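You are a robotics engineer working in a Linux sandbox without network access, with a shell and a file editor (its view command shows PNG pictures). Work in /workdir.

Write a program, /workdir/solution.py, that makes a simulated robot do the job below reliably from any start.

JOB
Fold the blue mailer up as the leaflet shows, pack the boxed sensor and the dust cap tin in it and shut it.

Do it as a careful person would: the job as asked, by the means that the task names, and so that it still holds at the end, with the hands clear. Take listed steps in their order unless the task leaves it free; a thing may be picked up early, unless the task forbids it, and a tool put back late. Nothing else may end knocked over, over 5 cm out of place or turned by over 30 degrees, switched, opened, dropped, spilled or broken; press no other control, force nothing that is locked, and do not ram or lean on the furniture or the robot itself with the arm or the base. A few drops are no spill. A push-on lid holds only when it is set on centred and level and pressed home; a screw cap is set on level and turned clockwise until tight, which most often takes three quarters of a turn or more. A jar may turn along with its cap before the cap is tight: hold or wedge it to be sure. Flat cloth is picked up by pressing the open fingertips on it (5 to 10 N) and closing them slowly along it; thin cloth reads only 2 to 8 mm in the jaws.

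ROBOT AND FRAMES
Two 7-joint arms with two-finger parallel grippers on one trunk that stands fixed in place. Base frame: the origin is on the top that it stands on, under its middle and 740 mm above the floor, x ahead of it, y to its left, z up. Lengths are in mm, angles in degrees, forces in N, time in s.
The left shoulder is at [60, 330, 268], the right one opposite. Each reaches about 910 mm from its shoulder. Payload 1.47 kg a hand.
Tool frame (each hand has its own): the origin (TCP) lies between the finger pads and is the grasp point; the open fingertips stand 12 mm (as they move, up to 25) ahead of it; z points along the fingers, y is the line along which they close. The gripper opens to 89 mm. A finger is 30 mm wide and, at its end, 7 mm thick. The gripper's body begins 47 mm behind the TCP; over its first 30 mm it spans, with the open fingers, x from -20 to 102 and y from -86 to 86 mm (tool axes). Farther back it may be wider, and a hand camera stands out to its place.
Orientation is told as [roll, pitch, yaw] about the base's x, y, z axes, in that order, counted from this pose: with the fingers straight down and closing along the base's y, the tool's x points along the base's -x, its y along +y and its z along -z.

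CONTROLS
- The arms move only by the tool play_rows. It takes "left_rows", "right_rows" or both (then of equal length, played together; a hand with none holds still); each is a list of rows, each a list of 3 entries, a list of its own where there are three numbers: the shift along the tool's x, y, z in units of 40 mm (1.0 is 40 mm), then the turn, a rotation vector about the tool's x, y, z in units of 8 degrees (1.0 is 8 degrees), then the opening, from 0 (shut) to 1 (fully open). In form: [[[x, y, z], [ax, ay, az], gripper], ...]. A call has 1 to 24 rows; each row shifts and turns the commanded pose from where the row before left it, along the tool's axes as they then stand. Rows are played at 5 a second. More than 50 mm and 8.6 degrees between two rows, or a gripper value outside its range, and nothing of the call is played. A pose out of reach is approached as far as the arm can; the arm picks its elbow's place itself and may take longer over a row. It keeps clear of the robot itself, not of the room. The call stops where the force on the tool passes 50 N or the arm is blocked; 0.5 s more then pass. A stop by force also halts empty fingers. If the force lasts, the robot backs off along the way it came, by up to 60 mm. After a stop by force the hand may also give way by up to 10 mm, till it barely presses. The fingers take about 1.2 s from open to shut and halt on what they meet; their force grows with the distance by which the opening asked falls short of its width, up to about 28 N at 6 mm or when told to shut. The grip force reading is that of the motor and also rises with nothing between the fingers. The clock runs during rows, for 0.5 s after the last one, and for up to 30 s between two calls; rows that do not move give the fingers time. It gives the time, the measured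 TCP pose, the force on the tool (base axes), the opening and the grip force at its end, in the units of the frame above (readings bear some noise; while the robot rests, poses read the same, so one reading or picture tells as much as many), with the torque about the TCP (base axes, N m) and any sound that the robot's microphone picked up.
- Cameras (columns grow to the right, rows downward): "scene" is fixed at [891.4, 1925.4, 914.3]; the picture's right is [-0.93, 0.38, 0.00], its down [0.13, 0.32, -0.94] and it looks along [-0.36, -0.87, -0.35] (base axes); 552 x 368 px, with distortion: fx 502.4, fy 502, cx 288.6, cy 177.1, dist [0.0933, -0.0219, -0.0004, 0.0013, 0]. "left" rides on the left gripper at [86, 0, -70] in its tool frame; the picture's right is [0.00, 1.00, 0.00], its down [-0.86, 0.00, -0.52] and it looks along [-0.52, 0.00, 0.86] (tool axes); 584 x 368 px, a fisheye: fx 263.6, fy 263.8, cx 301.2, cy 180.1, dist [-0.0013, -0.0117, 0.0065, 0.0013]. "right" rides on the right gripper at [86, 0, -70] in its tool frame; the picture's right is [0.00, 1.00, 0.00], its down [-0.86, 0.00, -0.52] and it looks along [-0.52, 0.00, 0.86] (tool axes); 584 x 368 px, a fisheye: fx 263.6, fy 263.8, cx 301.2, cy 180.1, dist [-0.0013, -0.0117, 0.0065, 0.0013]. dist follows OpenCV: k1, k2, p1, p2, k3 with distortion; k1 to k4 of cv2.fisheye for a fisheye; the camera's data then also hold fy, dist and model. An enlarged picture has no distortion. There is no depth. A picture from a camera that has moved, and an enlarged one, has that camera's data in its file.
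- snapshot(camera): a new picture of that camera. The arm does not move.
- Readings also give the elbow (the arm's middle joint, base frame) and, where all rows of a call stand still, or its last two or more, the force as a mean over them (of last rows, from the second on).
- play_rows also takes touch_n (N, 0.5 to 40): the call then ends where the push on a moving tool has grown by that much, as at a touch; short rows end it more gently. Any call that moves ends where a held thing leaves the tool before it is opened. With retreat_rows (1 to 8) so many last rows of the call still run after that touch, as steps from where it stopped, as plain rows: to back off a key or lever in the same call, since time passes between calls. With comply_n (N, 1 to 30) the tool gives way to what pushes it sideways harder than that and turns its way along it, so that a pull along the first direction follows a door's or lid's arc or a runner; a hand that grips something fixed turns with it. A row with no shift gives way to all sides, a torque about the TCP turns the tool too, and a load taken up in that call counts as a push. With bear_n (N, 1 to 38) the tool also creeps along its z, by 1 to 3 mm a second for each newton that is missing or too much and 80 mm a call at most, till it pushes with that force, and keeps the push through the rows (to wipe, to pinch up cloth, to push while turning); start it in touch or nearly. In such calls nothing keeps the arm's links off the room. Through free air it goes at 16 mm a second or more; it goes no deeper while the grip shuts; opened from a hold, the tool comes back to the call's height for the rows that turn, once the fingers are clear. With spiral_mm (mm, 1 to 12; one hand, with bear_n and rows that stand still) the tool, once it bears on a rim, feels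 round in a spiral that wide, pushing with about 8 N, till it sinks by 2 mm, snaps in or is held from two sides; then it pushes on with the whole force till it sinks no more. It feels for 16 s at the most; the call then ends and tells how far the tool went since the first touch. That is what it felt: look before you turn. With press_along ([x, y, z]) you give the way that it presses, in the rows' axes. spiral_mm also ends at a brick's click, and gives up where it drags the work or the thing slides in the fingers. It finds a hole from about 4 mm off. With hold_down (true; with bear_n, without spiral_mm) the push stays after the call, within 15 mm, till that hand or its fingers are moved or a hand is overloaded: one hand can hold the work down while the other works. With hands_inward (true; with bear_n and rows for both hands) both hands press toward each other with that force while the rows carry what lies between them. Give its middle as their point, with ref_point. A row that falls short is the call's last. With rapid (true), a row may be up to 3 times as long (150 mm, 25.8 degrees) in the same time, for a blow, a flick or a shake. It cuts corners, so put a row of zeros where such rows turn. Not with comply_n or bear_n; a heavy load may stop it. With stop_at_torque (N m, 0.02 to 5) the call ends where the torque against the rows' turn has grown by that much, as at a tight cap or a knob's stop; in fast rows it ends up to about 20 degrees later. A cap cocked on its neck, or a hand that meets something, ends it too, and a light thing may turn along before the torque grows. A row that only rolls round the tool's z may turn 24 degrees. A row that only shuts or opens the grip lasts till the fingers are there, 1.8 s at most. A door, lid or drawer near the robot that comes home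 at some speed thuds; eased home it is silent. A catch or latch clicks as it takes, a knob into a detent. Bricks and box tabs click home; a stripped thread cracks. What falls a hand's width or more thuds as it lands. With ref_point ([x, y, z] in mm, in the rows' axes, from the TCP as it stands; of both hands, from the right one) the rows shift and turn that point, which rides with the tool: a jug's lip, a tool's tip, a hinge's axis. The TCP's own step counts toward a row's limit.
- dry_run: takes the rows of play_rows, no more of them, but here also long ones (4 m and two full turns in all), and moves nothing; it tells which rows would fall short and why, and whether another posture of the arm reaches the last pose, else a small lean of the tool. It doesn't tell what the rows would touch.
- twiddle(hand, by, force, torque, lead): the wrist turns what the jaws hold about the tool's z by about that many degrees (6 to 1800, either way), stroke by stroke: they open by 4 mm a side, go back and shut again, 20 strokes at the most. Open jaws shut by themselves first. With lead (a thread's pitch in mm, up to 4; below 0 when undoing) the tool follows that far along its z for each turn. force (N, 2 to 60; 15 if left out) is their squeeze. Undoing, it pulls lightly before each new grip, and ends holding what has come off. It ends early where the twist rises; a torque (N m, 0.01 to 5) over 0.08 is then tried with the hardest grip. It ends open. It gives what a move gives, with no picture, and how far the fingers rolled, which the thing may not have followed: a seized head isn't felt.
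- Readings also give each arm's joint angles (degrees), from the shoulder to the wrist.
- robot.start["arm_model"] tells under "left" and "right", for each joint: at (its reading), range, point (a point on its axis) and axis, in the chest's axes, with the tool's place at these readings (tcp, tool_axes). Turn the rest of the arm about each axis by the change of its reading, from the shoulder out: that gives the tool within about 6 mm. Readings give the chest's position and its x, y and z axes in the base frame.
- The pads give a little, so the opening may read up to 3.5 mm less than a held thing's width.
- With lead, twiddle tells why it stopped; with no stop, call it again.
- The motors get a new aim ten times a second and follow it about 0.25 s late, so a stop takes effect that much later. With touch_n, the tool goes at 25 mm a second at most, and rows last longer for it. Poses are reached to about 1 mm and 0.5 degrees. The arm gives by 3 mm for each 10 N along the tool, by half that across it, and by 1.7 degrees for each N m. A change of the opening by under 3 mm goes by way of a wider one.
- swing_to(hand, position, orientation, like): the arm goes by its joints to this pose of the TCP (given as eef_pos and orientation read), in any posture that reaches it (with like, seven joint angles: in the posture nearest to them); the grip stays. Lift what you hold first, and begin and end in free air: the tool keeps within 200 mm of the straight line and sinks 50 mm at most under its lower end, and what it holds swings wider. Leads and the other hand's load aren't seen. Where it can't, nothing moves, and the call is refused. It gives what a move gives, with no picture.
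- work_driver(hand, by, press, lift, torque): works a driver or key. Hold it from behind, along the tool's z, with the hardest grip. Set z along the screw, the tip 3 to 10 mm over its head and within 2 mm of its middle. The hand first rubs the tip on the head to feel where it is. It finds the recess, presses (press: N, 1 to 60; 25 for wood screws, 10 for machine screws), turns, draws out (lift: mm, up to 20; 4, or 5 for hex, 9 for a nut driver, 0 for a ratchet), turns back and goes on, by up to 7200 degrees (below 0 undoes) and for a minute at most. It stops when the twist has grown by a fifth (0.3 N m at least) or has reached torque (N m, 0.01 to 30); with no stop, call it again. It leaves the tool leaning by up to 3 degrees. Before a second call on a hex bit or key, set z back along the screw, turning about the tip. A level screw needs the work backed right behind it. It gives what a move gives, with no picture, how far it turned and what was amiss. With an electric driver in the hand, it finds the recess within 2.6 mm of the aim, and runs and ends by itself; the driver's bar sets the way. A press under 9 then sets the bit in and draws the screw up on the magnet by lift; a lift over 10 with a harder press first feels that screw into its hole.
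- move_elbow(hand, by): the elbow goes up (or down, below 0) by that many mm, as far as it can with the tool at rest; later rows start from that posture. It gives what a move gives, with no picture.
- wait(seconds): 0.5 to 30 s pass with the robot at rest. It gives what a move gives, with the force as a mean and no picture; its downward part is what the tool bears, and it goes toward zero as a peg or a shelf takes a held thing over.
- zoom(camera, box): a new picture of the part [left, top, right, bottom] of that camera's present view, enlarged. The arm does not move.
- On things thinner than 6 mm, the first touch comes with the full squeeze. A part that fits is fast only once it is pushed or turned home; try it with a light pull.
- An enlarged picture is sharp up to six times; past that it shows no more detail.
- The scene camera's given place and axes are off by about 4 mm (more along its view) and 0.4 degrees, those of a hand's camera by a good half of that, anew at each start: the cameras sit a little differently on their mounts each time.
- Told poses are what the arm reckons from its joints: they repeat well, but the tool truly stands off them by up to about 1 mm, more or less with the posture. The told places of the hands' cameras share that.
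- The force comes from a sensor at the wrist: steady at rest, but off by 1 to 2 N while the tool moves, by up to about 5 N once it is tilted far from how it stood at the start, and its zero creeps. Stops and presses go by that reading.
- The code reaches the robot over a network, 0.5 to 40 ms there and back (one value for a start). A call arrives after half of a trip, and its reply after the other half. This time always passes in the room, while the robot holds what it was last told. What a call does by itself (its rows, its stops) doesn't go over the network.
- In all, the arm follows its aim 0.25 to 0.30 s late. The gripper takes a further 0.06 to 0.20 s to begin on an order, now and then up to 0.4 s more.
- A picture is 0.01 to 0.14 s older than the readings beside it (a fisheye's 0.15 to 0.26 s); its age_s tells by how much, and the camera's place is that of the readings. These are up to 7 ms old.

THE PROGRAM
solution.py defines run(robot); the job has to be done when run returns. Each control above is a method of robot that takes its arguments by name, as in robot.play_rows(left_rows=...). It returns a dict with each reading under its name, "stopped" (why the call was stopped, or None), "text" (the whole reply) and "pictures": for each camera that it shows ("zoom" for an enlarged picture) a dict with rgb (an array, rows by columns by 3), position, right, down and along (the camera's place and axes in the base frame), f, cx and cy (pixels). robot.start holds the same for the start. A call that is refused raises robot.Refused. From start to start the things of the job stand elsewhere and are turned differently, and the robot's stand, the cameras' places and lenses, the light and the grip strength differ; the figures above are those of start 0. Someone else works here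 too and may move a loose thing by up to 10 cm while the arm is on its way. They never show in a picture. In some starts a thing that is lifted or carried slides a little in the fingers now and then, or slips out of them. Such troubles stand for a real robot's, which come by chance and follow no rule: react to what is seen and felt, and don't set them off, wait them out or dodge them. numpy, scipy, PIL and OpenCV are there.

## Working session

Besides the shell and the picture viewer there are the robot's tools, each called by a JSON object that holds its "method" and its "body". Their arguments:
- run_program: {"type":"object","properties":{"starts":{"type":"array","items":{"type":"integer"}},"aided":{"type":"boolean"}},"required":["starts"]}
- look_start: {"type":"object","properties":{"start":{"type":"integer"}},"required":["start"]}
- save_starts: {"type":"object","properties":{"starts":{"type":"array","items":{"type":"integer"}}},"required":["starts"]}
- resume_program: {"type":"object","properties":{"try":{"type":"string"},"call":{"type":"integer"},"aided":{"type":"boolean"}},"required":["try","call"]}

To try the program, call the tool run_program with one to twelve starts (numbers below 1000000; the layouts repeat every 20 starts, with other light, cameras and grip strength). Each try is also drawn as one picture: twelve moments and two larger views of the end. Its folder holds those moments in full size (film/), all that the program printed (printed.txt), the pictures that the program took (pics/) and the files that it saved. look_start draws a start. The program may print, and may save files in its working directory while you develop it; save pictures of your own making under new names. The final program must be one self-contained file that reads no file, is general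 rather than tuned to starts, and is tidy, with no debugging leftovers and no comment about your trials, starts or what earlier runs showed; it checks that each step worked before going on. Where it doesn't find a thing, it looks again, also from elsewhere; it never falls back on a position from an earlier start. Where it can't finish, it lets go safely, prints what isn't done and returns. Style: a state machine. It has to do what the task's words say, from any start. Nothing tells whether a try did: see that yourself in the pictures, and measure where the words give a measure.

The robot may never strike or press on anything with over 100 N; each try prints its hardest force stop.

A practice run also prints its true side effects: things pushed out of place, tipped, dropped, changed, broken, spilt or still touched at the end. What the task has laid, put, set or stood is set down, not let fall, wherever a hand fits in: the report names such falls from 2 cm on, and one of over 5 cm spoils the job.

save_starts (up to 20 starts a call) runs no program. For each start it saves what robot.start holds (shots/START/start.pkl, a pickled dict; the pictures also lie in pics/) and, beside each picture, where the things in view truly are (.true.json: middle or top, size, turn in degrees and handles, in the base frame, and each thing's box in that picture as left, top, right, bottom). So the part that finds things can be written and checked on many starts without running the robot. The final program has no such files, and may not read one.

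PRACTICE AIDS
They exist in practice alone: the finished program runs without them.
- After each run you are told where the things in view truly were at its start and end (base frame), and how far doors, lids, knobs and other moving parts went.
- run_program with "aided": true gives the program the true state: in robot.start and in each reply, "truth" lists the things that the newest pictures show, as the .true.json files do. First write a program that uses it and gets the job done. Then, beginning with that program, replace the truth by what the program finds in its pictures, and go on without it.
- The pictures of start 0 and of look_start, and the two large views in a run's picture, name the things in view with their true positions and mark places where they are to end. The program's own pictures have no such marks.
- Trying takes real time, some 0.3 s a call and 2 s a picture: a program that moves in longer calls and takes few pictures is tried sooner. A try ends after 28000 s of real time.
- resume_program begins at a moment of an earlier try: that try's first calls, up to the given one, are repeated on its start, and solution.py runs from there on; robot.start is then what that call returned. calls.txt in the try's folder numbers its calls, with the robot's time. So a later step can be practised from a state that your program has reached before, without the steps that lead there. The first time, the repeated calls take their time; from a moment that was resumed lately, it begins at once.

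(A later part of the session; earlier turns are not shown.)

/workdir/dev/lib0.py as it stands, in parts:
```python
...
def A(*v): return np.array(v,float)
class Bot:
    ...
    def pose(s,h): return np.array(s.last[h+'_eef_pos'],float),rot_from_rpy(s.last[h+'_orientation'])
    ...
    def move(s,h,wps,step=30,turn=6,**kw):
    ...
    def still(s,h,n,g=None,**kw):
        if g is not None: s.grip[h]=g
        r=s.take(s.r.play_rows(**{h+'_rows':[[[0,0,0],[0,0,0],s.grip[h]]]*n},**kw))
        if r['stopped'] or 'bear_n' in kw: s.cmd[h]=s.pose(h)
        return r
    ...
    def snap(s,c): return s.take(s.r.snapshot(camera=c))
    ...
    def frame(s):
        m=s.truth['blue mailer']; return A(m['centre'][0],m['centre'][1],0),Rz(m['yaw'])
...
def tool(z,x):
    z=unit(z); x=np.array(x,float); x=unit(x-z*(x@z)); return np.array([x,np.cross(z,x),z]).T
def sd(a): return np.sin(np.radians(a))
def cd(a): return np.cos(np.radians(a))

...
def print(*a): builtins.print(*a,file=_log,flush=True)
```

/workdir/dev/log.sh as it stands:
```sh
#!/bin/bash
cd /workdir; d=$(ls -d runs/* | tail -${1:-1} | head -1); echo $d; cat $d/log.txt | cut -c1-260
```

```bash
/workdir/dev/log.sh
```

```text
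runs/014_start5
[v4] t11.7 left p[260.7, 49.2, 15.0] e[0. 0. 0.] F[-0.4, 1.4, 3.6] gap89.3 
    moved [  2. -12.   0.] 78.0
[v25] t18.4 left p[263.1, 82.9, 14.8] e[0. 0. 0.] F[0.4, -0.6, 2.1] gap89.3 stopped in row 4 (left hand): the force on the tool passed i
    moved [0. 2. 0.] 78.0
[v12 slow] t28.5 left p[262.8, 39.9, 14.2] e[0. 0. 0.] F[-0.2, 5.1, 11.4] gap90.0 
    moved [  1. -19.   0.] 78.0
[t20] t36.4 left p[255.4, 95.9, 17.9] e[0. 0. 0.] F[1.0, -3.8, 10.5] gap90.0 
    moved [ 0. 19.  0.] 78.0
[t45] t44.3 left p[261.5, 43.7, 20.9] e[0. 0. 0.] F[-1.3, 8.7, 12.1] gap90.0 
    moved [  5. -23.   0.] 77.0
[t60] t52.0 left p[272.8, 91.4, 21.2] e[0. 0. 0.] F[-1.0, -2.0, 10.8] gap90.4 
    moved [ 0. 19.  0.] 78.0
[closed] t61.2 left p[269.2, 34.8, 27.5] e[0. 0. 0.] F[-1.2, 3.4, 9.6] gap0.0 
    moved [  0. -19.   0.] 77.0
[closed45] t69.7 left p[276.5, 89.1, 30.7] e[0. 0. 0.] F[0.3, -2.6, 11.0] gap0.0 
    moved [-1. 26.  0.] 78.0
[hold] t82.0 left p[241.4, 131.5, 24.6] e[0. 0. 0.] F[3.9, 3.7, 34.3] gap0.0 
[down] t93.7 right p[371.9, 87.4, 25.5] e[0. 0. 0.] F[-0.9, -0.7, 2.8] gap44.3 
[7] t94.5 right p[366.4, 89.0, 25.7] e[1.3 0.1 0.5] F[1.8, -0.4, 3.3] gap44.6 
[10] t95.3 right p[365.0, 89.0, 25.9] e[ 2.9 -0.5  0.7] F[5.5, 0.7, 0.5] gap45.4 
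[13] t96.0 right p[364.3, 88.5, 25.7] e[ 5.1 -1.6  0.5] F[8.4, -0.9, -0.1] gap45.7 
[15] t96.8 right p[363.9, 88.3, 25.7] e[ 6.7 -2.2  0.5] F[9.5, -1.6, -0.1] gap46.1 
[17] t97.6 right p[362.9, 87.9, 25.4] e[ 7.6 -3.   0.2] F[11.4, -2.6, 0.4] gap46.4 
[19] t98.4 right p[362.3, 87.7, 25.8] e[ 9.  -3.7  0.6] F[12.5, -3.3, 0.2] gap46.8 
[21] t99.2 right p[360.5, 87.8, 25.7] e[ 9.1 -4.   0.5] F[12.6, -3.4, 0.0] gap46.8 
[23] t99.9 right p[360.0, 87.8, 25.4] e[10.6 -4.4  0.2] F[14.9, -4.8, 0.6] gap47.2 
10 angle 10.7 tip [  25.3 -107.4   13.4] F [ 0.7 14.4 -0.1] M 166 box [264.0, 80.0, 2.0] 78.0 ear 0.6
20 angle 16.0 tip [  25.4 -105.5   22.6] F [ 1.6 14.3 -0.6] M 272 box [263.0, 80.0, 3.0] 78.0 ear 0.6
30 angle 30.3 tip [  25.6 -100.    32. ] F [ 2.8 11.4 -2.3] M 242 box [263.0, 80.0, 2.0] 78.0 ear 0.6
40 angle 39.7 tip [ 25.5 -94.5  40.1] F [ 3.4 10.1 -3.7] M 240 box [263.0, 80.0, 2.0] 78.0 ear 0.6
free angle 15.9 tip [  27.4 -120.5   52.8] F [ 0.2  0.  -0.2] M -11 box [263.0, 80.0, 2.0] 78.0 ear 0.6
low angle 15.9 tip [ -20.2 -103.7    6.5] F [ 1.6 -0.5 -2.1] M -107 box [263.0, 79.0, 2.0] 78.0 ear 0.6
30 angle 26.2 tip [-20.4 -95.8  22.8] F [ 1.1  0.7 -0.9] M -22 box [263.0, 79.0, 2.0] 78.0 ear 0.6
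  free angle 17.8 tip [ -20.6 -100.6    7.6] F [ 1.4 -0.6 -2. ] M -98 box [263.0, 79.0, 2.0] 78.0 ear 0.6
45 angle 34.7 tip [-20.6 -89.5  33.7] F [ 1.3  2.6 -0.9] M 52 box [263.0, 79.0, 3.0] 78.0 ear 0.6
  free angle 17.8 tip [-19.8 -99.5  11.2] F [ 1.6 -0.5 -2. ] M -96 box [263.0, 79.0, 2.0] 78.0 ear 0.6
60 angle 44.8 tip [-20.5 -82.5  41.6] F [ 1.7  4.6 -1.2] M 152 box [263.0, 79.0, 4.0] 78.0 ear 0.6
  free angle 20.7 tip [ -19.9 -100.5    6.5] F [ 1.5 -0.6 -2. ] M -97 box [263.0, 79.0, 2.0] 78.0 ear 0.6
75 angle 65.5 tip [-20.6 -70.   47. ] F [ 2.3  3.8 -2.1] M 136 box [263.0, 79.0, 2.0] 78.0 ear 0.6
  free angle 31.8 tip [ -20.1 -100.1   11.2] F [ 1.4 -0.5 -2.1] M -103 box [263.0, 79.0, 2.0] 78.0 ear 0.6
90 angle 81.3 tip [-20.4 -57.9  50. ] F [ 1.8  3.4 -3.9] M 146 box [263.0, 79.0, 2.0] 78.0 ear 0.6
  back 20 angle 63.1 tip [-20.2 -72.1  44.4] F [ 0.6  0.9 -1.4] M 15 box [263.0, 79.0, 2.0] 78.0 ear 0.6
  free angle 40.7 tip [ -20.  -100.8    6.9] F [ 1.5 -0.5 -2. ] M -97 box [263.0, 79.0, 2.0] 78.0 ear 0.6
90 angle 81.0 tip [-20.3 -57.9  49.1] F [ 2.5  3.  -3. ] M 129 box [263.0, 79.0, 2.0] 78.0 ear 0.6
  back 20 angle 62.7 tip [-20.3 -72.   44.5] F [ 2.2  0.5 -0.9] M 4 box [263.0, 79.0, 2.0] 78.0 ear 0.6
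  free angle 43.1 tip [ -20.4 -101.2    7.2] F [ 1.4 -0.6 -2. ] M -99 box [263.0, 79.0, 2.0] 78.0 ear 0.6
90 angle 82.2 tip [-20.2 -56.8  49.2] F [ 2.3  2.6 -2.6] M 117 box [263.0, 78.0, 2.0] 78.0 ear 0.6
  back 20 angle 63.3 tip [-20.  -72.   44.6] F [ 2.   0.2 -0.8] M -5 box [263.0, 78.0, 2.0] 78.0 ear 0.6
  free angle 47.2 tip [ -20.7 -101.2    7.1] F [ 1.5 -0.5 -2.1] M -103 box [263.0, 78.0, 2.0] 78.0 ear 0.5
105 angle 96.8 tip [-20.2 -45.   48.3] F [ 1.9  2.9 -3.2] M 162 box [263.0, 78.0, 2.0] 78.0 ear 0.5
  back 20 angle 78.2 tip [-20.5 -59.8  47.2] F [ 1.6  0.8 -1.2] M 31 box [263.0, 78.0, 2.0] 78.0 ear 0.5
  free angle 51.8 tip [ -19.9 -101.    11.1] F [ 1.6 -0.7 -2.3] M -116 box [263.0, 78.0, 2.0] 78.0 ear 0.5
120 angle 114.5 tip [-19.8 -32.2  43.8] F [ 0.5  2.1 -4.5] M 187 box [263.0, 78.0, 2.0] 78.0 ear 0.5
  back 20 angle 93.4 tip [-20.5 -48.   47.6] F [ 1.2  1.1 -1.8] M 60 box [263.0, 78.0, 2.0] 78.0 ear 0.5
  free angle 52.4 tip [ -20.4 -101.5    6.9] F [ 1.6 -0.6 -2.1] M -104 box [263.0, 78.0, 2.0] 78.0 ear 0.5
135 angle 131.9 tip [-19.7 -21.5  36.2] F [ 1.6  2.  -4.7] M 220 box [263.0, 78.0, 2.0] 78.0 ear 0.0
  back 20 angle 109.9 tip [-20.2 -35.6  44.4] F [ 0.2  1.2 -3.1] M 105 box [263.0, 78.0, 2.0] 78.0 ear 0.0
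  free angle 55.3 tip [ -20.1 -101.    10.7] F [ 1.7 -0.6 -2.1] M -105 box [263.0, 78.0, 2.0] 78.0 ear 0.0
145 angle 137.0 tip [-20.  -20.2  30.2] F [ 2.3  5.4 -5.8] M 349 box [263.0, 78.0, 2.0] 78.0 ear -4.5
  back 20 angle 120.9 tip [-20.2 -28.5  40.5] F [ 1.3  0.4 -3.9] M 113 box [263.0, 78.0, 2.0] 78.0 ear -1.1
  free angle 58.8 tip [ -20.5 -109.5   18.6] F [  4.5   8.3 -17.8] M -853 box [263.0, 78.0, 2.0] 78.0 ear -1.1
free 30s angle 58.7 tip [ -20.3 -109.3   18.3] F [  4.5   7.8 -17.7] M -854 box [262.0, 79.0, 2.0] 78.0 ear -1.1
```

```bash
cd /workdir; sed -n 72,100p runs/014_start5/calls.txt | tr '\n' ';'; cat > dev/e9.py <<'EOF'
def run(robot):
    b=Bot(robot); b.snap('scene'); h='right'; b.grip['left']=0
    c,M=b.frame()
    W=lambda x,y,z:c+M@A(x,y,z)
    off=A(0,0,23.5); F0=np.zeros(3)
    def rep(tag,part='front wall'):
        b.still(h,2); F=-M.T@np.array(b.last[h+'_force']); pp,Q=b.pose(h); tip=M.T@(pp+Q@off-c); b.snap('scene')
        print(tag,'t',b.last['t'],'wall',b.truth['front wall']['now'],'tip',tip,'F',F,'box',b.truth['blue mailer']['centre'],b.truth['blue mailer']['yaw'],'ear',b.truth['left front ear']['now'])
    def P(y,z,t,x=-40):
        RR=M@tool((0,sd(t),-cd(t)),(-1,0,0))
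        return (W(x,y,z)-RR@off,RR,0)
    rep('start')
    b.move(h,[P(-140,70,42)]); b.still(h,4); b.move(h,[P(-135,7,42)])
    def arc(k,r=47): return P(-53.6-r*cd(k)-7*sd(k),max(7,1.5+r*sd(k)-5*cd(k)),min(42,42-(k-100)*0.4))
    def cycle(a,w,lo=30):
        b.move(h,[arc(k) for k in np.arange(lo,a,10).tolist()+[a]],step=15); rep(f'at {a}')
        for i in range(w): robot.wait(seconds=30)
        if w: rep(f'  held {30*w}')
        b.move(h,[arc(k) for k in np.arange(a-10,29,-10).tolist()],step=15); rep('  free')
    cycle(130,0,10); cycle(130,0); cycle(130,1); cycle(130,4); cycle(155,0); cycle(175,0); cycle(175,2)
    robot.wait(seconds=30); rep('free 30s')
EOF
cat dev/lib0.py dev/kin0.py dev/e9.py > solution.py
```

```text
72 99.2 s play_rows;73 99.9 s play_rows;74 100.9 s play_rows;75 101.9 s play_rows;76 101.9 s snapshot;77 102.9 s play_rows;78 103.9 s play_rows;79 104.0 s snapshot;80 104.9 s play_rows;81 105.9 s play_rows;82 106.0 s snapshot;83 106.9 s play_rows;84 107.9 s play_rows;85 108.0 s snapshot;86 109.5 s play_rows;87 110.5 s play_rows;88 110.6 s snapshot;89 113.1 s play_rows;90 114.6 s play_rows;91 115.6 s play_rows;92 115.7 s snapshot;93 116.8 s play_rows;94 117.8 s play_rows;95 117.9 s snapshot;96 118.8 s play_rows;97 119.8 s play_rows;98 119.9 s snapshot;99 121.5 s play_rows;100 122.4 s play_rows;
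```

```bash
cd /workdir && ls . dev runs && cat dev/lib0.py && cat dev/e9.py
```

```text
.:
dev
log.txt
pics
runs
shots
solution.py
start0

dev:
cam.py
e1.py
e2.py
e3.py
e4.py
e5.py
e6.py
e7.py
e8.py
e9.py
gripview.py
kin0.py
lib0.py
log.sh
ortho_all.py
t.py
ws.py

runs:
002_start19
003_start19
004_start6
005_start6
006_start6
007_start6
008_start1
009_start6
010_start6
011_start6
012_start6
013_start9
014_start5
import numpy as np, time, json
from scipy.spatial.transform import Rotation as Rot
np.set_printoptions(precision=1,suppress=True,linewidth=200)
R0=np.diag([-1.,1.,-1.])
def rot_from_rpy(o): return Rot.from_euler('xyz',o,degrees=True).as_matrix()@R0
def rpy_from_rot(R): return Rot.from_matrix(R@R0).as_euler('xyz',degrees=True)
def Rz(a): return Rot.from_euler('z',a,degrees=True).as_matrix()
def Ry(a): return Rot.from_euler('y',a,degrees=True).as_matrix()
def Rx(a): return Rot.from_euler('x',a,degrees=True).as_matrix()
def A(*v): return np.array(v,float)
class Bot:
    def __init__(s,robot):
        s.r=robot; s.last=robot.start; s.truth={}
        s.take(robot.start)
        s.cmd={h:s.pose(h) for h in('left','right')}
        s.grip={h:min(1,s.last[h+'_finger_gap']/89) for h in('left','right')}
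    def take(s,r):
        if 'left_eef_pos' in r: s.last=r
        if 'truth' in r:
            tr=r['truth']
            if isinstance(tr,dict): tr=tr.get('things',tr)
            s.fresh=[t['name'].replace('blue mailer ','') for t in tr]
            for t in tr: s.truth[t['name'].replace('blue mailer ','')]=t
        return r
    def pose(s,h): return np.array(s.last[h+'_eef_pos'],float),rot_from_rpy(s.last[h+'_orientation'])
    def rows(s,h,wps,step=30,turn=6,start=None):
        p,R=start or s.cmd[h]; g=s.grip[h]; out=[]
        for w in wps:
            q=np.array(w[0],float); Q=w[1] if len(w)>1 and w[1] is not None else R; g1=w[2] if len(w)>2 and w[2] is not None else g
            rv=Rot.from_matrix(R.T@Q).as_rotvec(degrees=True)
            n=max(1,int(np.ceil(max(np.linalg.norm(q-p)/step,np.linalg.norm(rv)/turn)-1e-6)))
            for i in range(n):
                out.append([list(map(float,R.T@(q-p)/(n-i)/40)),list(map(float,rv/n/8)),float(g1)])
                p=p+(q-p)/(n-i); R=R@Rot.from_rotvec(rv/n,degrees=True).as_matrix()
            g=g1
        s.grip[h]=g; s.cmd[h]=(p,R)
        return out
    def move(s,h,wps,step=30,turn=6,**kw):
        rows=s.rows(h,wps,step,turn)
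        for i in range(0,len(rows),24):
            r=s.take(s.r.play_rows(**{h+'_rows':rows[i:i+24]},**kw))
            if r['stopped']: break
        if r['stopped'] or 'bear_n' in kw or 'out of reach' in r['text']:
            if 'out of reach' in r['text']: print('OUT OF REACH',h)
            s.cmd[h]=s.pose(h)
        return r
    def still(s,h,n,g=None,**kw):
        if g is not None: s.grip[h]=g
        r=s.take(s.r.play_rows(**{h+'_rows':[[[0,0,0],[0,0,0],s.grip[h]]]*n},**kw))
        if r['stopped'] or 'bear_n' in kw: s.cmd[h]=s.pose(h)
        return r
    def swing(s,h,p,R,like=None):
        kw={} if like is None else {'like':list(map(float,like))}
        r=s.take(s.r.swing_to(hand=h,position=list(map(float,p)),orientation=list(map(float,rpy_from_rot(R))),**kw))
        s.cmd[h]=(np.array(p,float),R)
        return r
    def snap(s,c): return s.take(s.r.snapshot(camera=c))
    def show(s,h,tag=''):
        l=s.last
        print(f"[{tag}] t{l['t']} {h} p{l[h+'_eef_pos']} e{s.pose(h)[0]-s.cmd[h][0]} F{l[h+'_force']} gap{l[h+'_finger_gap']} {(l['stopped'] or '')[:60]}")
    def angles(s):
        m=s.truth['blue mailer']
        return f"box {m['centre']} {m['yaw']} tilt{m['tilt']} "+' '.join(f"{''.join(w[0] for w in n.split())}={s.truth[n]['now']:.0f}" for n in sorted(s.fresh) if 'now' in s.truth[n])
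    def frame(s):
        m=s.truth['blue mailer']; return A(m['centre'][0],m['centre'][1],0),Rz(m['yaw'])
CAM=A(86,0,-70); CAMR=np.array([[0,1,0],[-0.8564,0,-0.5164],[-0.5164,0,0.8564]]).T
def look_pose(eye,target,down):
    a=target-eye; a/=np.linalg.norm(a); d=down-a*(down@a); d/=np.linalg.norm(d)
    R=np.array([np.cross(d,a),d,a]).T@CAMR.T
    R=Rot.from_matrix(R).as_matrix()
    return eye-R@CAM,R
def unit(v): v=np.array(v,float); return v/np.linalg.norm(v)
def tool(z,x):
    z=unit(z); x=np.array(x,float); x=unit(x-z*(x@z)); return np.array([x,np.cross(z,x),z]).T
def sd(a): return np.sin(np.radians(a))
def cd(a): return np.cos(np.radians(a))

def tipz(gap):
    a=np.arccos(np.clip((gap/2-9.0)/55.0,-1,1))
    return 55.0*np.sin(a)-29.7
import builtins
_log=open('log.txt','w')
def print(*a): builtins.print(*a,file=_log,flush=True)
def run(robot):
    b=Bot(robot); b.snap('scene'); h='right'; b.grip['left']=0
    c,M=b.frame()
    W=lambda x,y,z:c+M@A(x,y,z)
    off=A(0,0,23.5); F0=np.zeros(3)
    def rep(tag,part='front wall'):
        b.still(h,2); F=-M.T@np.array(b.last[h+'_force']); pp,Q=b.pose(h); tip=M.T@(pp+Q@off-c); b.snap('scene')
        print(tag,'t',b.last['t'],'wall',b.truth['front wall']['now'],'tip',tip,'F',F,'box',b.truth['blue mailer']['centre'],b.truth['blue mailer']['yaw'],'ear',b.truth['left front ear']['now'])
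    def P(y,z,t,x=-40):
        RR=M@tool((0,sd(t),-cd(t)),(-1,0,0))
        return (W(x,y,z)-RR@off,RR,0)
    rep('start')
    b.move(h,[P(-140,70,42)]); b.still(h,4); b.move(h,[P(-135,7,42)])
    def arc(k,r=47): return P(-53.6-r*cd(k)-7*sd(k),max(7,1.5+r*sd(k)-5*cd(k)),min(42,42-(k-100)*0.4))
    def cycle(a,w,lo=30):
        b.move(h,[arc(k) for k in np.arange(lo,a,10).tolist()+[a]],step=15); rep(f'at {a}')
        for i in range(w): robot.wait(seconds=30)
        if w: rep(f'  held {30*w}')
        b.move(h,[arc(k) for k in np.arange(a-10,29,-10).tolist()],step=15); rep('  free')
    cycle(130,0,10); cycle(130,0); cycle(130,1); cycle(130,4); cycle(155,0); cycle(175,0); cycle(175,2)
    robot.wait(seconds=30); rep('free 30s')
```

View /workdir/pics/leaflet.png

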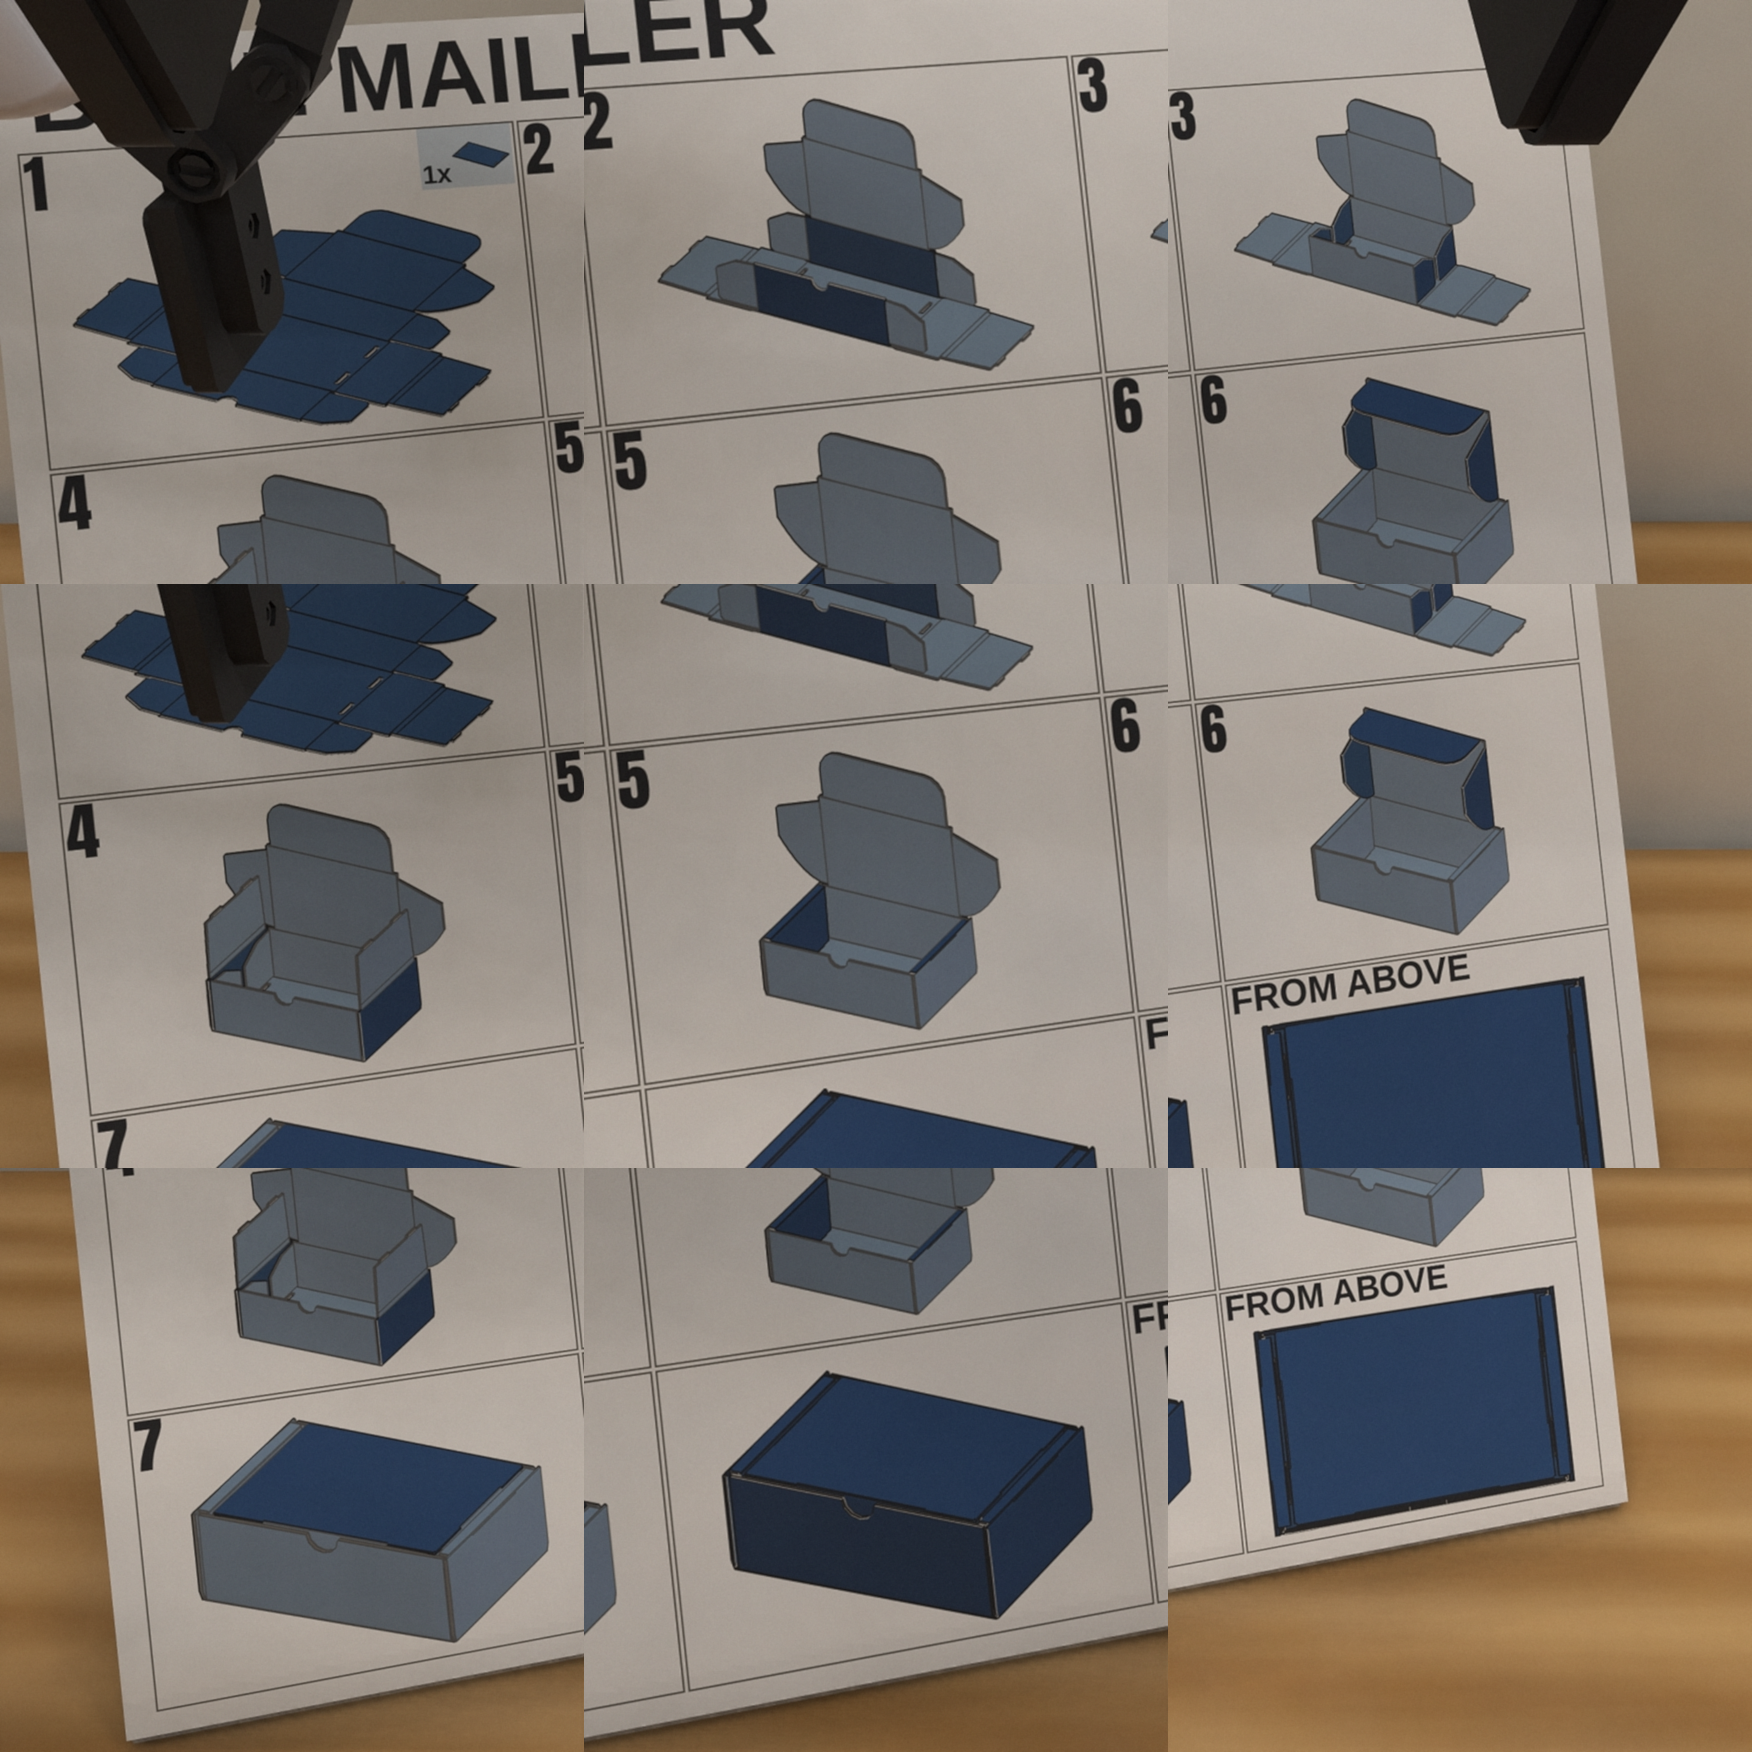

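{"method": "resume_program", "body": {"try": "014_start5", "call": 88, "aided": true}}

```text
start 5: the program ran to its end; ended at 422 s after 64 calls; force stops 1, the hardest at 50 N; side effects: mailer is still touched; picture: runs/015_start5/film.png
truly, at the start (base frame, mm): blue mailer middle [261.0, 89.0, 2.0], turned 79.0 degrees; boxed sensor middle [69.0, -140.0, 10.0], turned -63.0 degrees; blue mailer inside top [258.0, 90.0, 3.0], turned 79.0 degrees; dust cap tin middle [336.0, -177.0, 9.0], turned 170.0 degrees; blue mailer right front ear middle [364.0, 179.0, 2.0], turned to -0.0 degrees (shut 90.0, open 0.0); blue mailer front wall middle [343.0, 72.0, 2.0], turned to 0.0 degrees (shut 90.0, open 0.0); blue mailer right outer wall middle [285.0, 206.0, 2.0], turned to -0.0 degrees (shut 90.0, open 0.0); blue mailer right wall top middle [292.0, 239.0, 2.0], turned to 0.0 degrees (shut 90.0, open 0.0); blue mailer left front ear middle [321.0, -34.0, 2.0], turned to -0.0 degrees (shut 90.0, open 0.0); blue mailer right inner wall middle [298.0, 271.0, 2.0], turned to 0.0 degrees (shut 90.0, open 0.0); blue mailer left inner wall middle [225.0, -94.0, 2.0], turned to 0.0 degrees (shut 90.0, open 0.0); blue mailer right back ear middle [202.0, 212.0, 2.0], turned to 0.0 degrees (shut 90.0, open 0.0); blue mailer back wall middle [179.0, 106.0, 2.0], turned to -0.0 degrees (shut 90.0, open 0.0); blue mailer left wall top middle [231.0, -61.0, 2.0], turned to 0.0 degrees (shut 90.0, open 0.0); blue mailer left outer wall middle [238.0, -28.0, 2.0], turned to -0.0 degrees (shut 90.0, open 0.0); blue mailer left back ear middle [159.0, -1.0, 2.0], turned to 0.0 degrees (shut 90.0, open 0.0)
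truly, at the end (base frame, mm): blue mailer middle [261.0, 77.0, 2.0], turned 77.0 degrees; boxed sensor middle [69.0, -140.0, 10.0], turned -63.0 degrees; blue mailer inside top [257.0, 78.0, 3.0], turned 77.0 degrees; dust cap tin middle [336.0, -177.0, 9.0], turned 170.0 degrees; blue mailer back wall middle [179.0, 97.0, 2.0], turned to 0.1 degrees (shut 90.0, open 0.0); blue mailer front wall middle [310.0, 66.0, 32.0], turned to 96.1 degrees (shut 90.0, open 0.0); blue mailer right back ear middle [206.0, 202.0, 2.0], turned to 0.6 degrees (shut 90.0, open 0.0); blue mailer left front ear middle [303.0, -37.0, 32.0], turned to -43.7 degrees (shut 90.0, open 0.0); blue mailer right outer wall middle [289.0, 193.0, 2.0], turned to 0.1 degrees (shut 90.0, open 0.0); blue mailer right wall top middle [296.0, 226.0, 2.0], turned to -0.0 degrees (shut 90.0, open 0.0); blue mailer right front ear middle [349.0, 161.0, 32.0], turned to -43.7 degrees (shut 90.0, open 0.0); blue mailer lid middle [99.0, 115.0, 2.0], turned to -0.1 degrees (shut 90.0, open 0.0); blue mailer right lid wing middle [122.0, 212.0, 2.0], turned to 0.3 degrees (shut 90.0, open 0.0); blue mailer left outer wall middle [234.0, -39.0, 2.0], turned to 0.1 degrees (shut 90.0, open 0.0); blue mailer right inner wall middle [304.0, 258.0, 2.0], turned to -0.0 degrees (shut 90.0, open 0.0); blue mailer left back ear middle [156.0, -9.0, 2.0], turned to 0.5 degrees (shut 90.0, open 0.0)
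truly, parts that move: blue mailer right front ear turns from 90 (shut) to 0 (open) degrees: -0 at the start, -76.4 to 0.6 on the way, -43.7 at the end; blue mailer front wall turns from 90 (shut) to 0 (open) degrees: 0 at the start, 0 to 160.3 on the way, 96.1 at the end; blue mailer right outer wall turns from 90 (shut) to 0 (open) degrees: -0 at the start, -0 to 0.6 on the way, 0.1 at the end; blue mailer right wall top turns from 90 (shut) to 0 (open) degrees: 0 at the start, -0.1 to 0 on the way, -0 at the end; blue mailer left front ear turns from 90 (shut) to 0 (open) degrees: -0 at the start, -76.4 to 0.5 on the way, -43.7 at the end; blue mailer right inner wall turns from 90 (shut) to 0 (open) degrees: 0 at the start, 0 to 0 on the way, -0 at the end; blue mailer left inner wall turns from 90 (shut) to 0 (open) degrees: 0 at the start, 0 to 0 on the way, -0 at the end; blue mailer right back ear turns from 90 (shut) to 0 (open) degrees: 0 at the start, 0 to 0.8 on the way, 0.6 at the end
```

```bash
cd /workdir; sh dev/log.sh; cat dev/kin0.py dev/cam.py; cat dev/e8.py
```

```text
runs/015_start5
start t 111.6 wall 15.6 tip [  30.7 -102.8   52.8] F [ 0.   0.  -0.1] box [263.0, 79.0, 2.0] 78.0 ear 0.5
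at 130 t 120.9 wall 123.5 tip [-38.9 -30.1  41.4] F [-0.4  3.2 -1.1] box [262.0, 79.0, 2.0] 77.0 ear 0.5
  free t 124.5 wall 38.7 tip [ -39.9 -105.    24.8] F [ 2.3  7.8 -8.9] box [262.0, 79.0, 2.0] 77.0 ear 0.5
at 130 t 128.4 wall 125.2 tip [-39.7 -29.2  40.4] F [ 0.3  2.5 -1.9] box [262.0, 79.0, 2.0] 77.0 ear 0.5
  free t 132.0 wall 69.0 tip [-39.8 -97.4  20.9] F [ 1.1 -0.6 -1.5] box [262.0, 78.0, 2.0] 77.0 ear 0.5
at 130 t 135.8 wall 124.7 tip [-39.3 -29.2  41.5] F [ 0.4  2.6 -1.3] box [262.0, 78.0, 2.0] 77.0 ear 0.5
  held 30 t 167.4 wall 125.1 tip [-39.6 -28.8  41.5] F [ 1.3  2.1 -1.8] box [262.0, 78.0, 2.0] 77.0 ear 0.5
  free t 171.0 wall 73.9 tip [-39.9 -97.2  20.7] F [ 1.2 -0.5 -1.6] box [262.0, 78.0, 2.0] 77.0 ear 0.5
at 130 t 174.8 wall 124.7 tip [-39.2 -29.3  41.1] F [ 0.7  2.7 -1.2] box [262.0, 78.0, 2.0] 77.0 ear 0.5
  held 120 t 298.0 wall 125.3 tip [-39.4 -28.5  40.9] F [ 1.6  1.4 -2. ] box [262.0, 77.0, 2.0] 77.0 ear 0.4
  free t 301.6 wall 74.2 tip [-39.9 -97.3  20.8] F [ 1.3 -0.3 -1.7] box [262.0, 77.0, 2.0] 77.0 ear 0.4
at 155 t 306.0 wall 142.7 tip [-38.6 -18.3  29.9] F [ 1.7  7.  -7.3] box [261.0, 77.0, 2.0] 77.0 ear -17.0
  free t 310.0 wall 80.0 tip [-40.  -95.1  24.4] F [ 1.2 -0.5 -1.7] box [261.0, 77.0, 2.0] 77.0 ear -3.5
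at 175 t 314.8 wall 159.9 tip [-37.2 -12.5  18.1] F [  2.9   7.  -13.9] box [261.0, 77.0, 2.0] 77.0 ear -73.8
  free t 319.2 wall 87.5 tip [-39.7 -95.7  24.2] F [ 1.4 -0.3 -1.8] box [261.0, 77.0, 2.0] 77.0 ear -34.8
at 175 t 324.0 wall 160.2 tip [-38.  -11.6  17.8] F [  4.6   5.7 -14.3] box [261.0, 77.0, 2.0] 77.0 ear -75.3
  held 60 t 386.1 wall 160.3 tip [-37.7 -11.1  17.8] F [  3.6   5.2 -14.1] box [261.0, 77.0, 2.0] 77.0 ear -76.4
  free t 390.5 wall 96.1 tip [-39.7 -95.5  24. ] F [ 1.2 -0.2 -1.8] box [261.0, 77.0, 2.0] 77.0 ear -43.8
free 30s t 422.1 wall 96.1 tip [-39.7 -95.5  24. ] F [ 1.3 -0.2 -1.8] box [261.0, 77.0, 2.0] 77.0 ear -43.7
def skew(v): return np.array([[0,-v[2],v[1]],[v[2],0,-v[0]],[-v[1],v[0],0]])
def seg_dist(P,a,b):
    d=b-a; t=np.clip(((P-a)*d).sum(-1)/((d*d).sum(-1)+1e-9),0,1)
    return np.linalg.norm(P-a-t[...,None]*d,axis=-1)
class Arm:
    def __init__(s,start,h):
        m=start['arm_model'][h]; C=np.array(start['chest axes']).T; o=np.array(start['chest position'])
        s.at=np.array(m['at']); s.lim=np.array(m['range'])
        s.pt=np.array(m['point'])@C.T+o; ax=np.array(m['axis'])@C.T; s.ax=ax/np.linalg.norm(ax,axis=1)[:,None]
        s.tcp=C@np.array(m['tcp'])+o; s.R=C@Rot.from_matrix(np.array(m['tool_axes']).T).as_matrix()
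        s.K=np.array([skew(a) for a in s.ax]); s.K2=s.K@s.K
    def fk(s,q):
        q=np.atleast_2d(q); n=len(q); d=np.radians(q-s.at)[:,:,None,None]
        E=np.eye(3)+np.sin(d)*s.K+(1-np.cos(d))*s.K2
        R=np.tile(np.eye(3),(n,1,1)); t=np.zeros((n,3)); P=np.empty((n,7,3)); X=np.empty((n,7,3))
        for i in range(7):
            P[:,i]=R@s.pt[i]+t; X[:,i]=R@s.ax[i]
            R=R@E[:,i]; t=P[:,i]-R@s.pt[i]
        return R@s.tcp+t,R@s.R,P,X
    def ik(s,p,R,q,iters=50,pull=0.0):
        q=np.array(np.atleast_2d(q),float); mid=s.lim.mean(1); half=(s.lim[:,1]-s.lim[:,0])/2
        for k in range(iters):
            t,Q,P,X=s.fk(q)
            e=np.hstack([(p-t)/300,Rot.from_matrix(R@Q.transpose(0,2,1)).as_rotvec()])
            err=np.linalg.norm(e,axis=1)
            if err.max()<2e-4 and not pull: break
            Jt=np.concatenate([np.cross(X,t[:,None]-P)/300,X],2); J=Jt.transpose(0,2,1)
            Ji=Jt@np.linalg.inv(J@Jt+(1e-4+0.03*np.minimum(err,1))[:,None,None]*np.eye(6))
            dq=(Ji@e[...,None])[...,0]
            if pull and k<iters-6: dq-=pull*((np.eye(7)-Ji@J)@(((q-mid)/half)**5)[...,None])[...,0]
            dq=np.degrees(dq); dq*=np.minimum(1,30/(abs(dq).max(1)+1e-9))[:,None]
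            q=np.clip(q+dq,s.lim[:,0],s.lim[:,1])
        return q,err
    def margin(s,q): return np.minimum((q-s.lim[:,0]).min(-1),(s.lim[:,1]-q).min(-1))
    def clear(s,q):
        t,R,P,X=s.fk(q); sh=P[:,0]; foot=sh*A(1,1,0)
        pts=np.stack([P[:,4],P[:,6],t-R[:,:,2]*247,t-R[:,:,2]*100,(P[:,3]+2*P[:,4])/3],1)
        d=np.hstack([seg_dist(pts,foot[:,None],sh[:,None]+A(0,0,20))-105,seg_dist(pts[:,:4],sh[:,None],P[:,2][:,None])-105])
        d=np.minimum(d.min(1),np.minimum(P[:,3,2]-80,np.minimum(P[:,4,2],pts[:,2,2])-55))
        return d
    def all(s,p,R,n=96,seed=0):
        rng=np.random.default_rng(seed)
        lo=A(-120,-90,-120,60,-170,-80,-170); hi=A(170,90,120,170,170,150,170)
        q,e=s.ik(p,R,lo+(hi-lo)*rng.random((n,7)),pull=0.2)
        q=q[e<2e-3]
        if not len(q): return q,np.zeros(0)
        sc=np.minimum(np.minimum(s.margin(q),35),s.clear(q)/1.5)-0.03*abs(q[:,2])-0.02*abs(q[:,4])
        o=np.argsort(-sc); return q[o],sc[o]
    def best(s,p,R):
        q,sc=s.all(p,R); return q[0] if len(q) else None
import numpy as np, cv2
def project(c,P):
    d=P-c['position']; x=d@c['right']; y=d@c['down']; z=d@c['along']
    fy=c.get('fy',c['f']); k=c.get('dist')
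    if c.get('model')=='fisheye':
        r=np.hypot(x,y)+1e-9; t=np.arctan2(r,z); t2=t*t
        s=t*(1+t2*(k[0]+t2*(k[1]+t2*(k[2]+t2*k[3]))))/r
        u,v=x*s,y*s; ok=t<1.08
    else:
        ok=z>1; z=np.where(ok,z,1); u,v=x/z,y/z
        if k is not None and len(k)==5:
            r2=u*u+v*v; ok&=r2<1.2; s=1+r2*(k[0]+r2*(k[1]+r2*k[4]))
            u,v=u*s+2*k[2]*u*v+k[3]*(r2+2*u*u),v*s+k[2]*(r2+2*v*v)+2*k[3]*u*v
    u=c['f']*u+c['cx']; v=fy*v+c['cy']; h,w=c['rgb'].shape[:2]
    return u,v,ok&(u>=0)&(v>=0)&(u<=w-1)&(v<=h-1)
def sample(c,P):
    u,v,ok=project(c,P)
    return cv2.remap(c['rgb'],u.astype('f'),v.astype('f'),cv2.INTER_LINEAR),ok
def run(robot):
    b=Bot(robot); arm={h:Arm(robot.start,h) for h in('left','right')}
    c,M=b.frame()
    W=lambda x,y,z:c+M@A(x,y,z)
    down=lambda R:list(R.T@A(0,0,-1))
    h='left'; first=True; sgn=-1
    for name,tilt,g,F,step in (('v4',0,1,4,8),('v25',0,1,25,8),('v12 slow',0,1,12,2),('t20',20,1,12,8),('t45',45,1,12,8),('t60',60,1,12,8),('closed',0,0,12,8),('closed45',45,0,12,8)):
        c,M=b.frame()
        R=M@tool((0,sd(tilt),-cd(tilt)),(0,-1,0))@Rz(180)
        if tilt==0 and first: pass
        p=W(0,0,3)-R@A(-15*(tilt>0),0,tipz(88.8*g))
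        if first: b.swing(h,p+A(0,0,100),R,arm[h].best(p,R)); first=False
        b.move(h,[(p+A(0,0,40),R,g)]); b.still(h,3); b.move(h,[(p+A(0,0,4),R)])
        b.still(h,6,bear_n=F,press_along=down(R)); p=b.cmd[h][0]
        b.move(h,[(p+A(0,40*sgn,0),R)],step=step,bear_n=F,press_along=down(R)); b.show(h,name); b.snap('scene'); print('    moved',b.frame()[0]-c,b.truth['blue mailer']['yaw'])
        b.move(h,[(b.cmd[h][0]+A(0,0,30),None)]); sgn=-sgn
    b.move(h,[(b.cmd[h][0]+A(0,0,100),None,0)])
    c,M=b.frame()
    RL=M@tool((-sd(35),-0.15,-cd(35)),(0,1,0))
    p=W(30,33,6)-RL[:,2]*25
    b.swing('left',p+A(0,0,100),RL,arm['left'].best(p,RL))
    r=b.move('left',[(p+A(0,0,12),RL,0)])
    r=b.still('left',8,bear_n=34,hold_down=True,press_along=down(RL)); b.show('left','hold')
    h='right'
    RR=M@tool((0,sd(5),-cd(5)),(-1,0,0)); sg=np.sign(RR[:,1]@M[:,1]); off=A(0,-sg*22.2,tipz(44.4)-1.5)
    X=28
    p=W(X,-120,1.5)-RR@off
    b.still(h,1,0.5); b.swing(h,p+A(0,0,100),RR,arm[h].best(p,RR))
    b.move(h,[(p+A(0,0,3),RR)])
    b.still(h,8,bear_n=3,press_along=down(RR)); b.show(h,'down')
    p=b.cmd[h][0]
    for k in (7,10,13,15,17,19,21,23):
        b.move(h,[(p+M@A(0,k,-0.3),RR)]); b.show(h,k)
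        if abs(b.last[h+'_force'][0])>13: break
    p=b.cmd[h][0]; e=(M.T@(p-b.pose(h)[0]))[1]; p=p-M@A(0,e,0)
    def rep(tag):
        b.still(h,2); F=-M.T@np.array(b.last[h+'_force']); pp,Q=b.pose(h); tip=M.T@(pp+Q@off-c); b.snap('scene')
        a=b.truth['front wall']['now']
        mom=-(F[2]*(tip[1]+53.6)-F[1]*(tip[2]-1.5))
        print(tag,'angle',a,'tip',tip,'F',F,'M',round(mom),'box',b.truth['blue mailer']['centre'],b.truth['blue mailer']['yaw'],'ear',b.truth['right front ear']['now'])
        return a
    for a in (10,20,30,40):
        qs=[(p+M@A(0,60*(1-cd(k))+e*cd(k),60*sd(k)+2*min(1,k/8)-0.4*e*sd(k)),RR) for k in (a-5,a)]
        b.move(h,qs,step=8)
        if rep(a)<2: return
    b.move(h,[(qs[-1][0]+M@A(0,-35,15),RR)],step=8)
    if rep('free')<8: return
    def P(y,z,t=50):
        RR=M@tool((0,sd(t),-cd(t)),(-1,0,0))
        return (W(-20,y,z)-RR@off,RR,0.5)
    b.move(h,[P(-140,70)]); b.move(h,[P(-135,8),P(-104,8)]); rep('low')
    arc=lambda k,r=48:P(-53.6-r*cd(k)-1.5*sd(k),max(8,1.5+r*sd(k)-1.5*cd(k)),50)
    for a,w in ((30,0),(45,0),(60,0),(75,0),(90,0),(90,0),(90,25),(105,0),(120,0),(135,0),(145,0)):
        b.move(h,[arc(k) for k in np.arange(10,a,10).tolist()+[a]],step=15)
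        if w: robot.wait(seconds=w)
        rep(a)
        if a>=90:
            b.move(h,[arc(a-20)],step=10); rep('  back 20')
        b.move(h,[arc(k) for k in np.arange(a-20,9,-10).tolist()],step=15); rep('  free')
    robot.wait(seconds=30); rep('free 30s')
```

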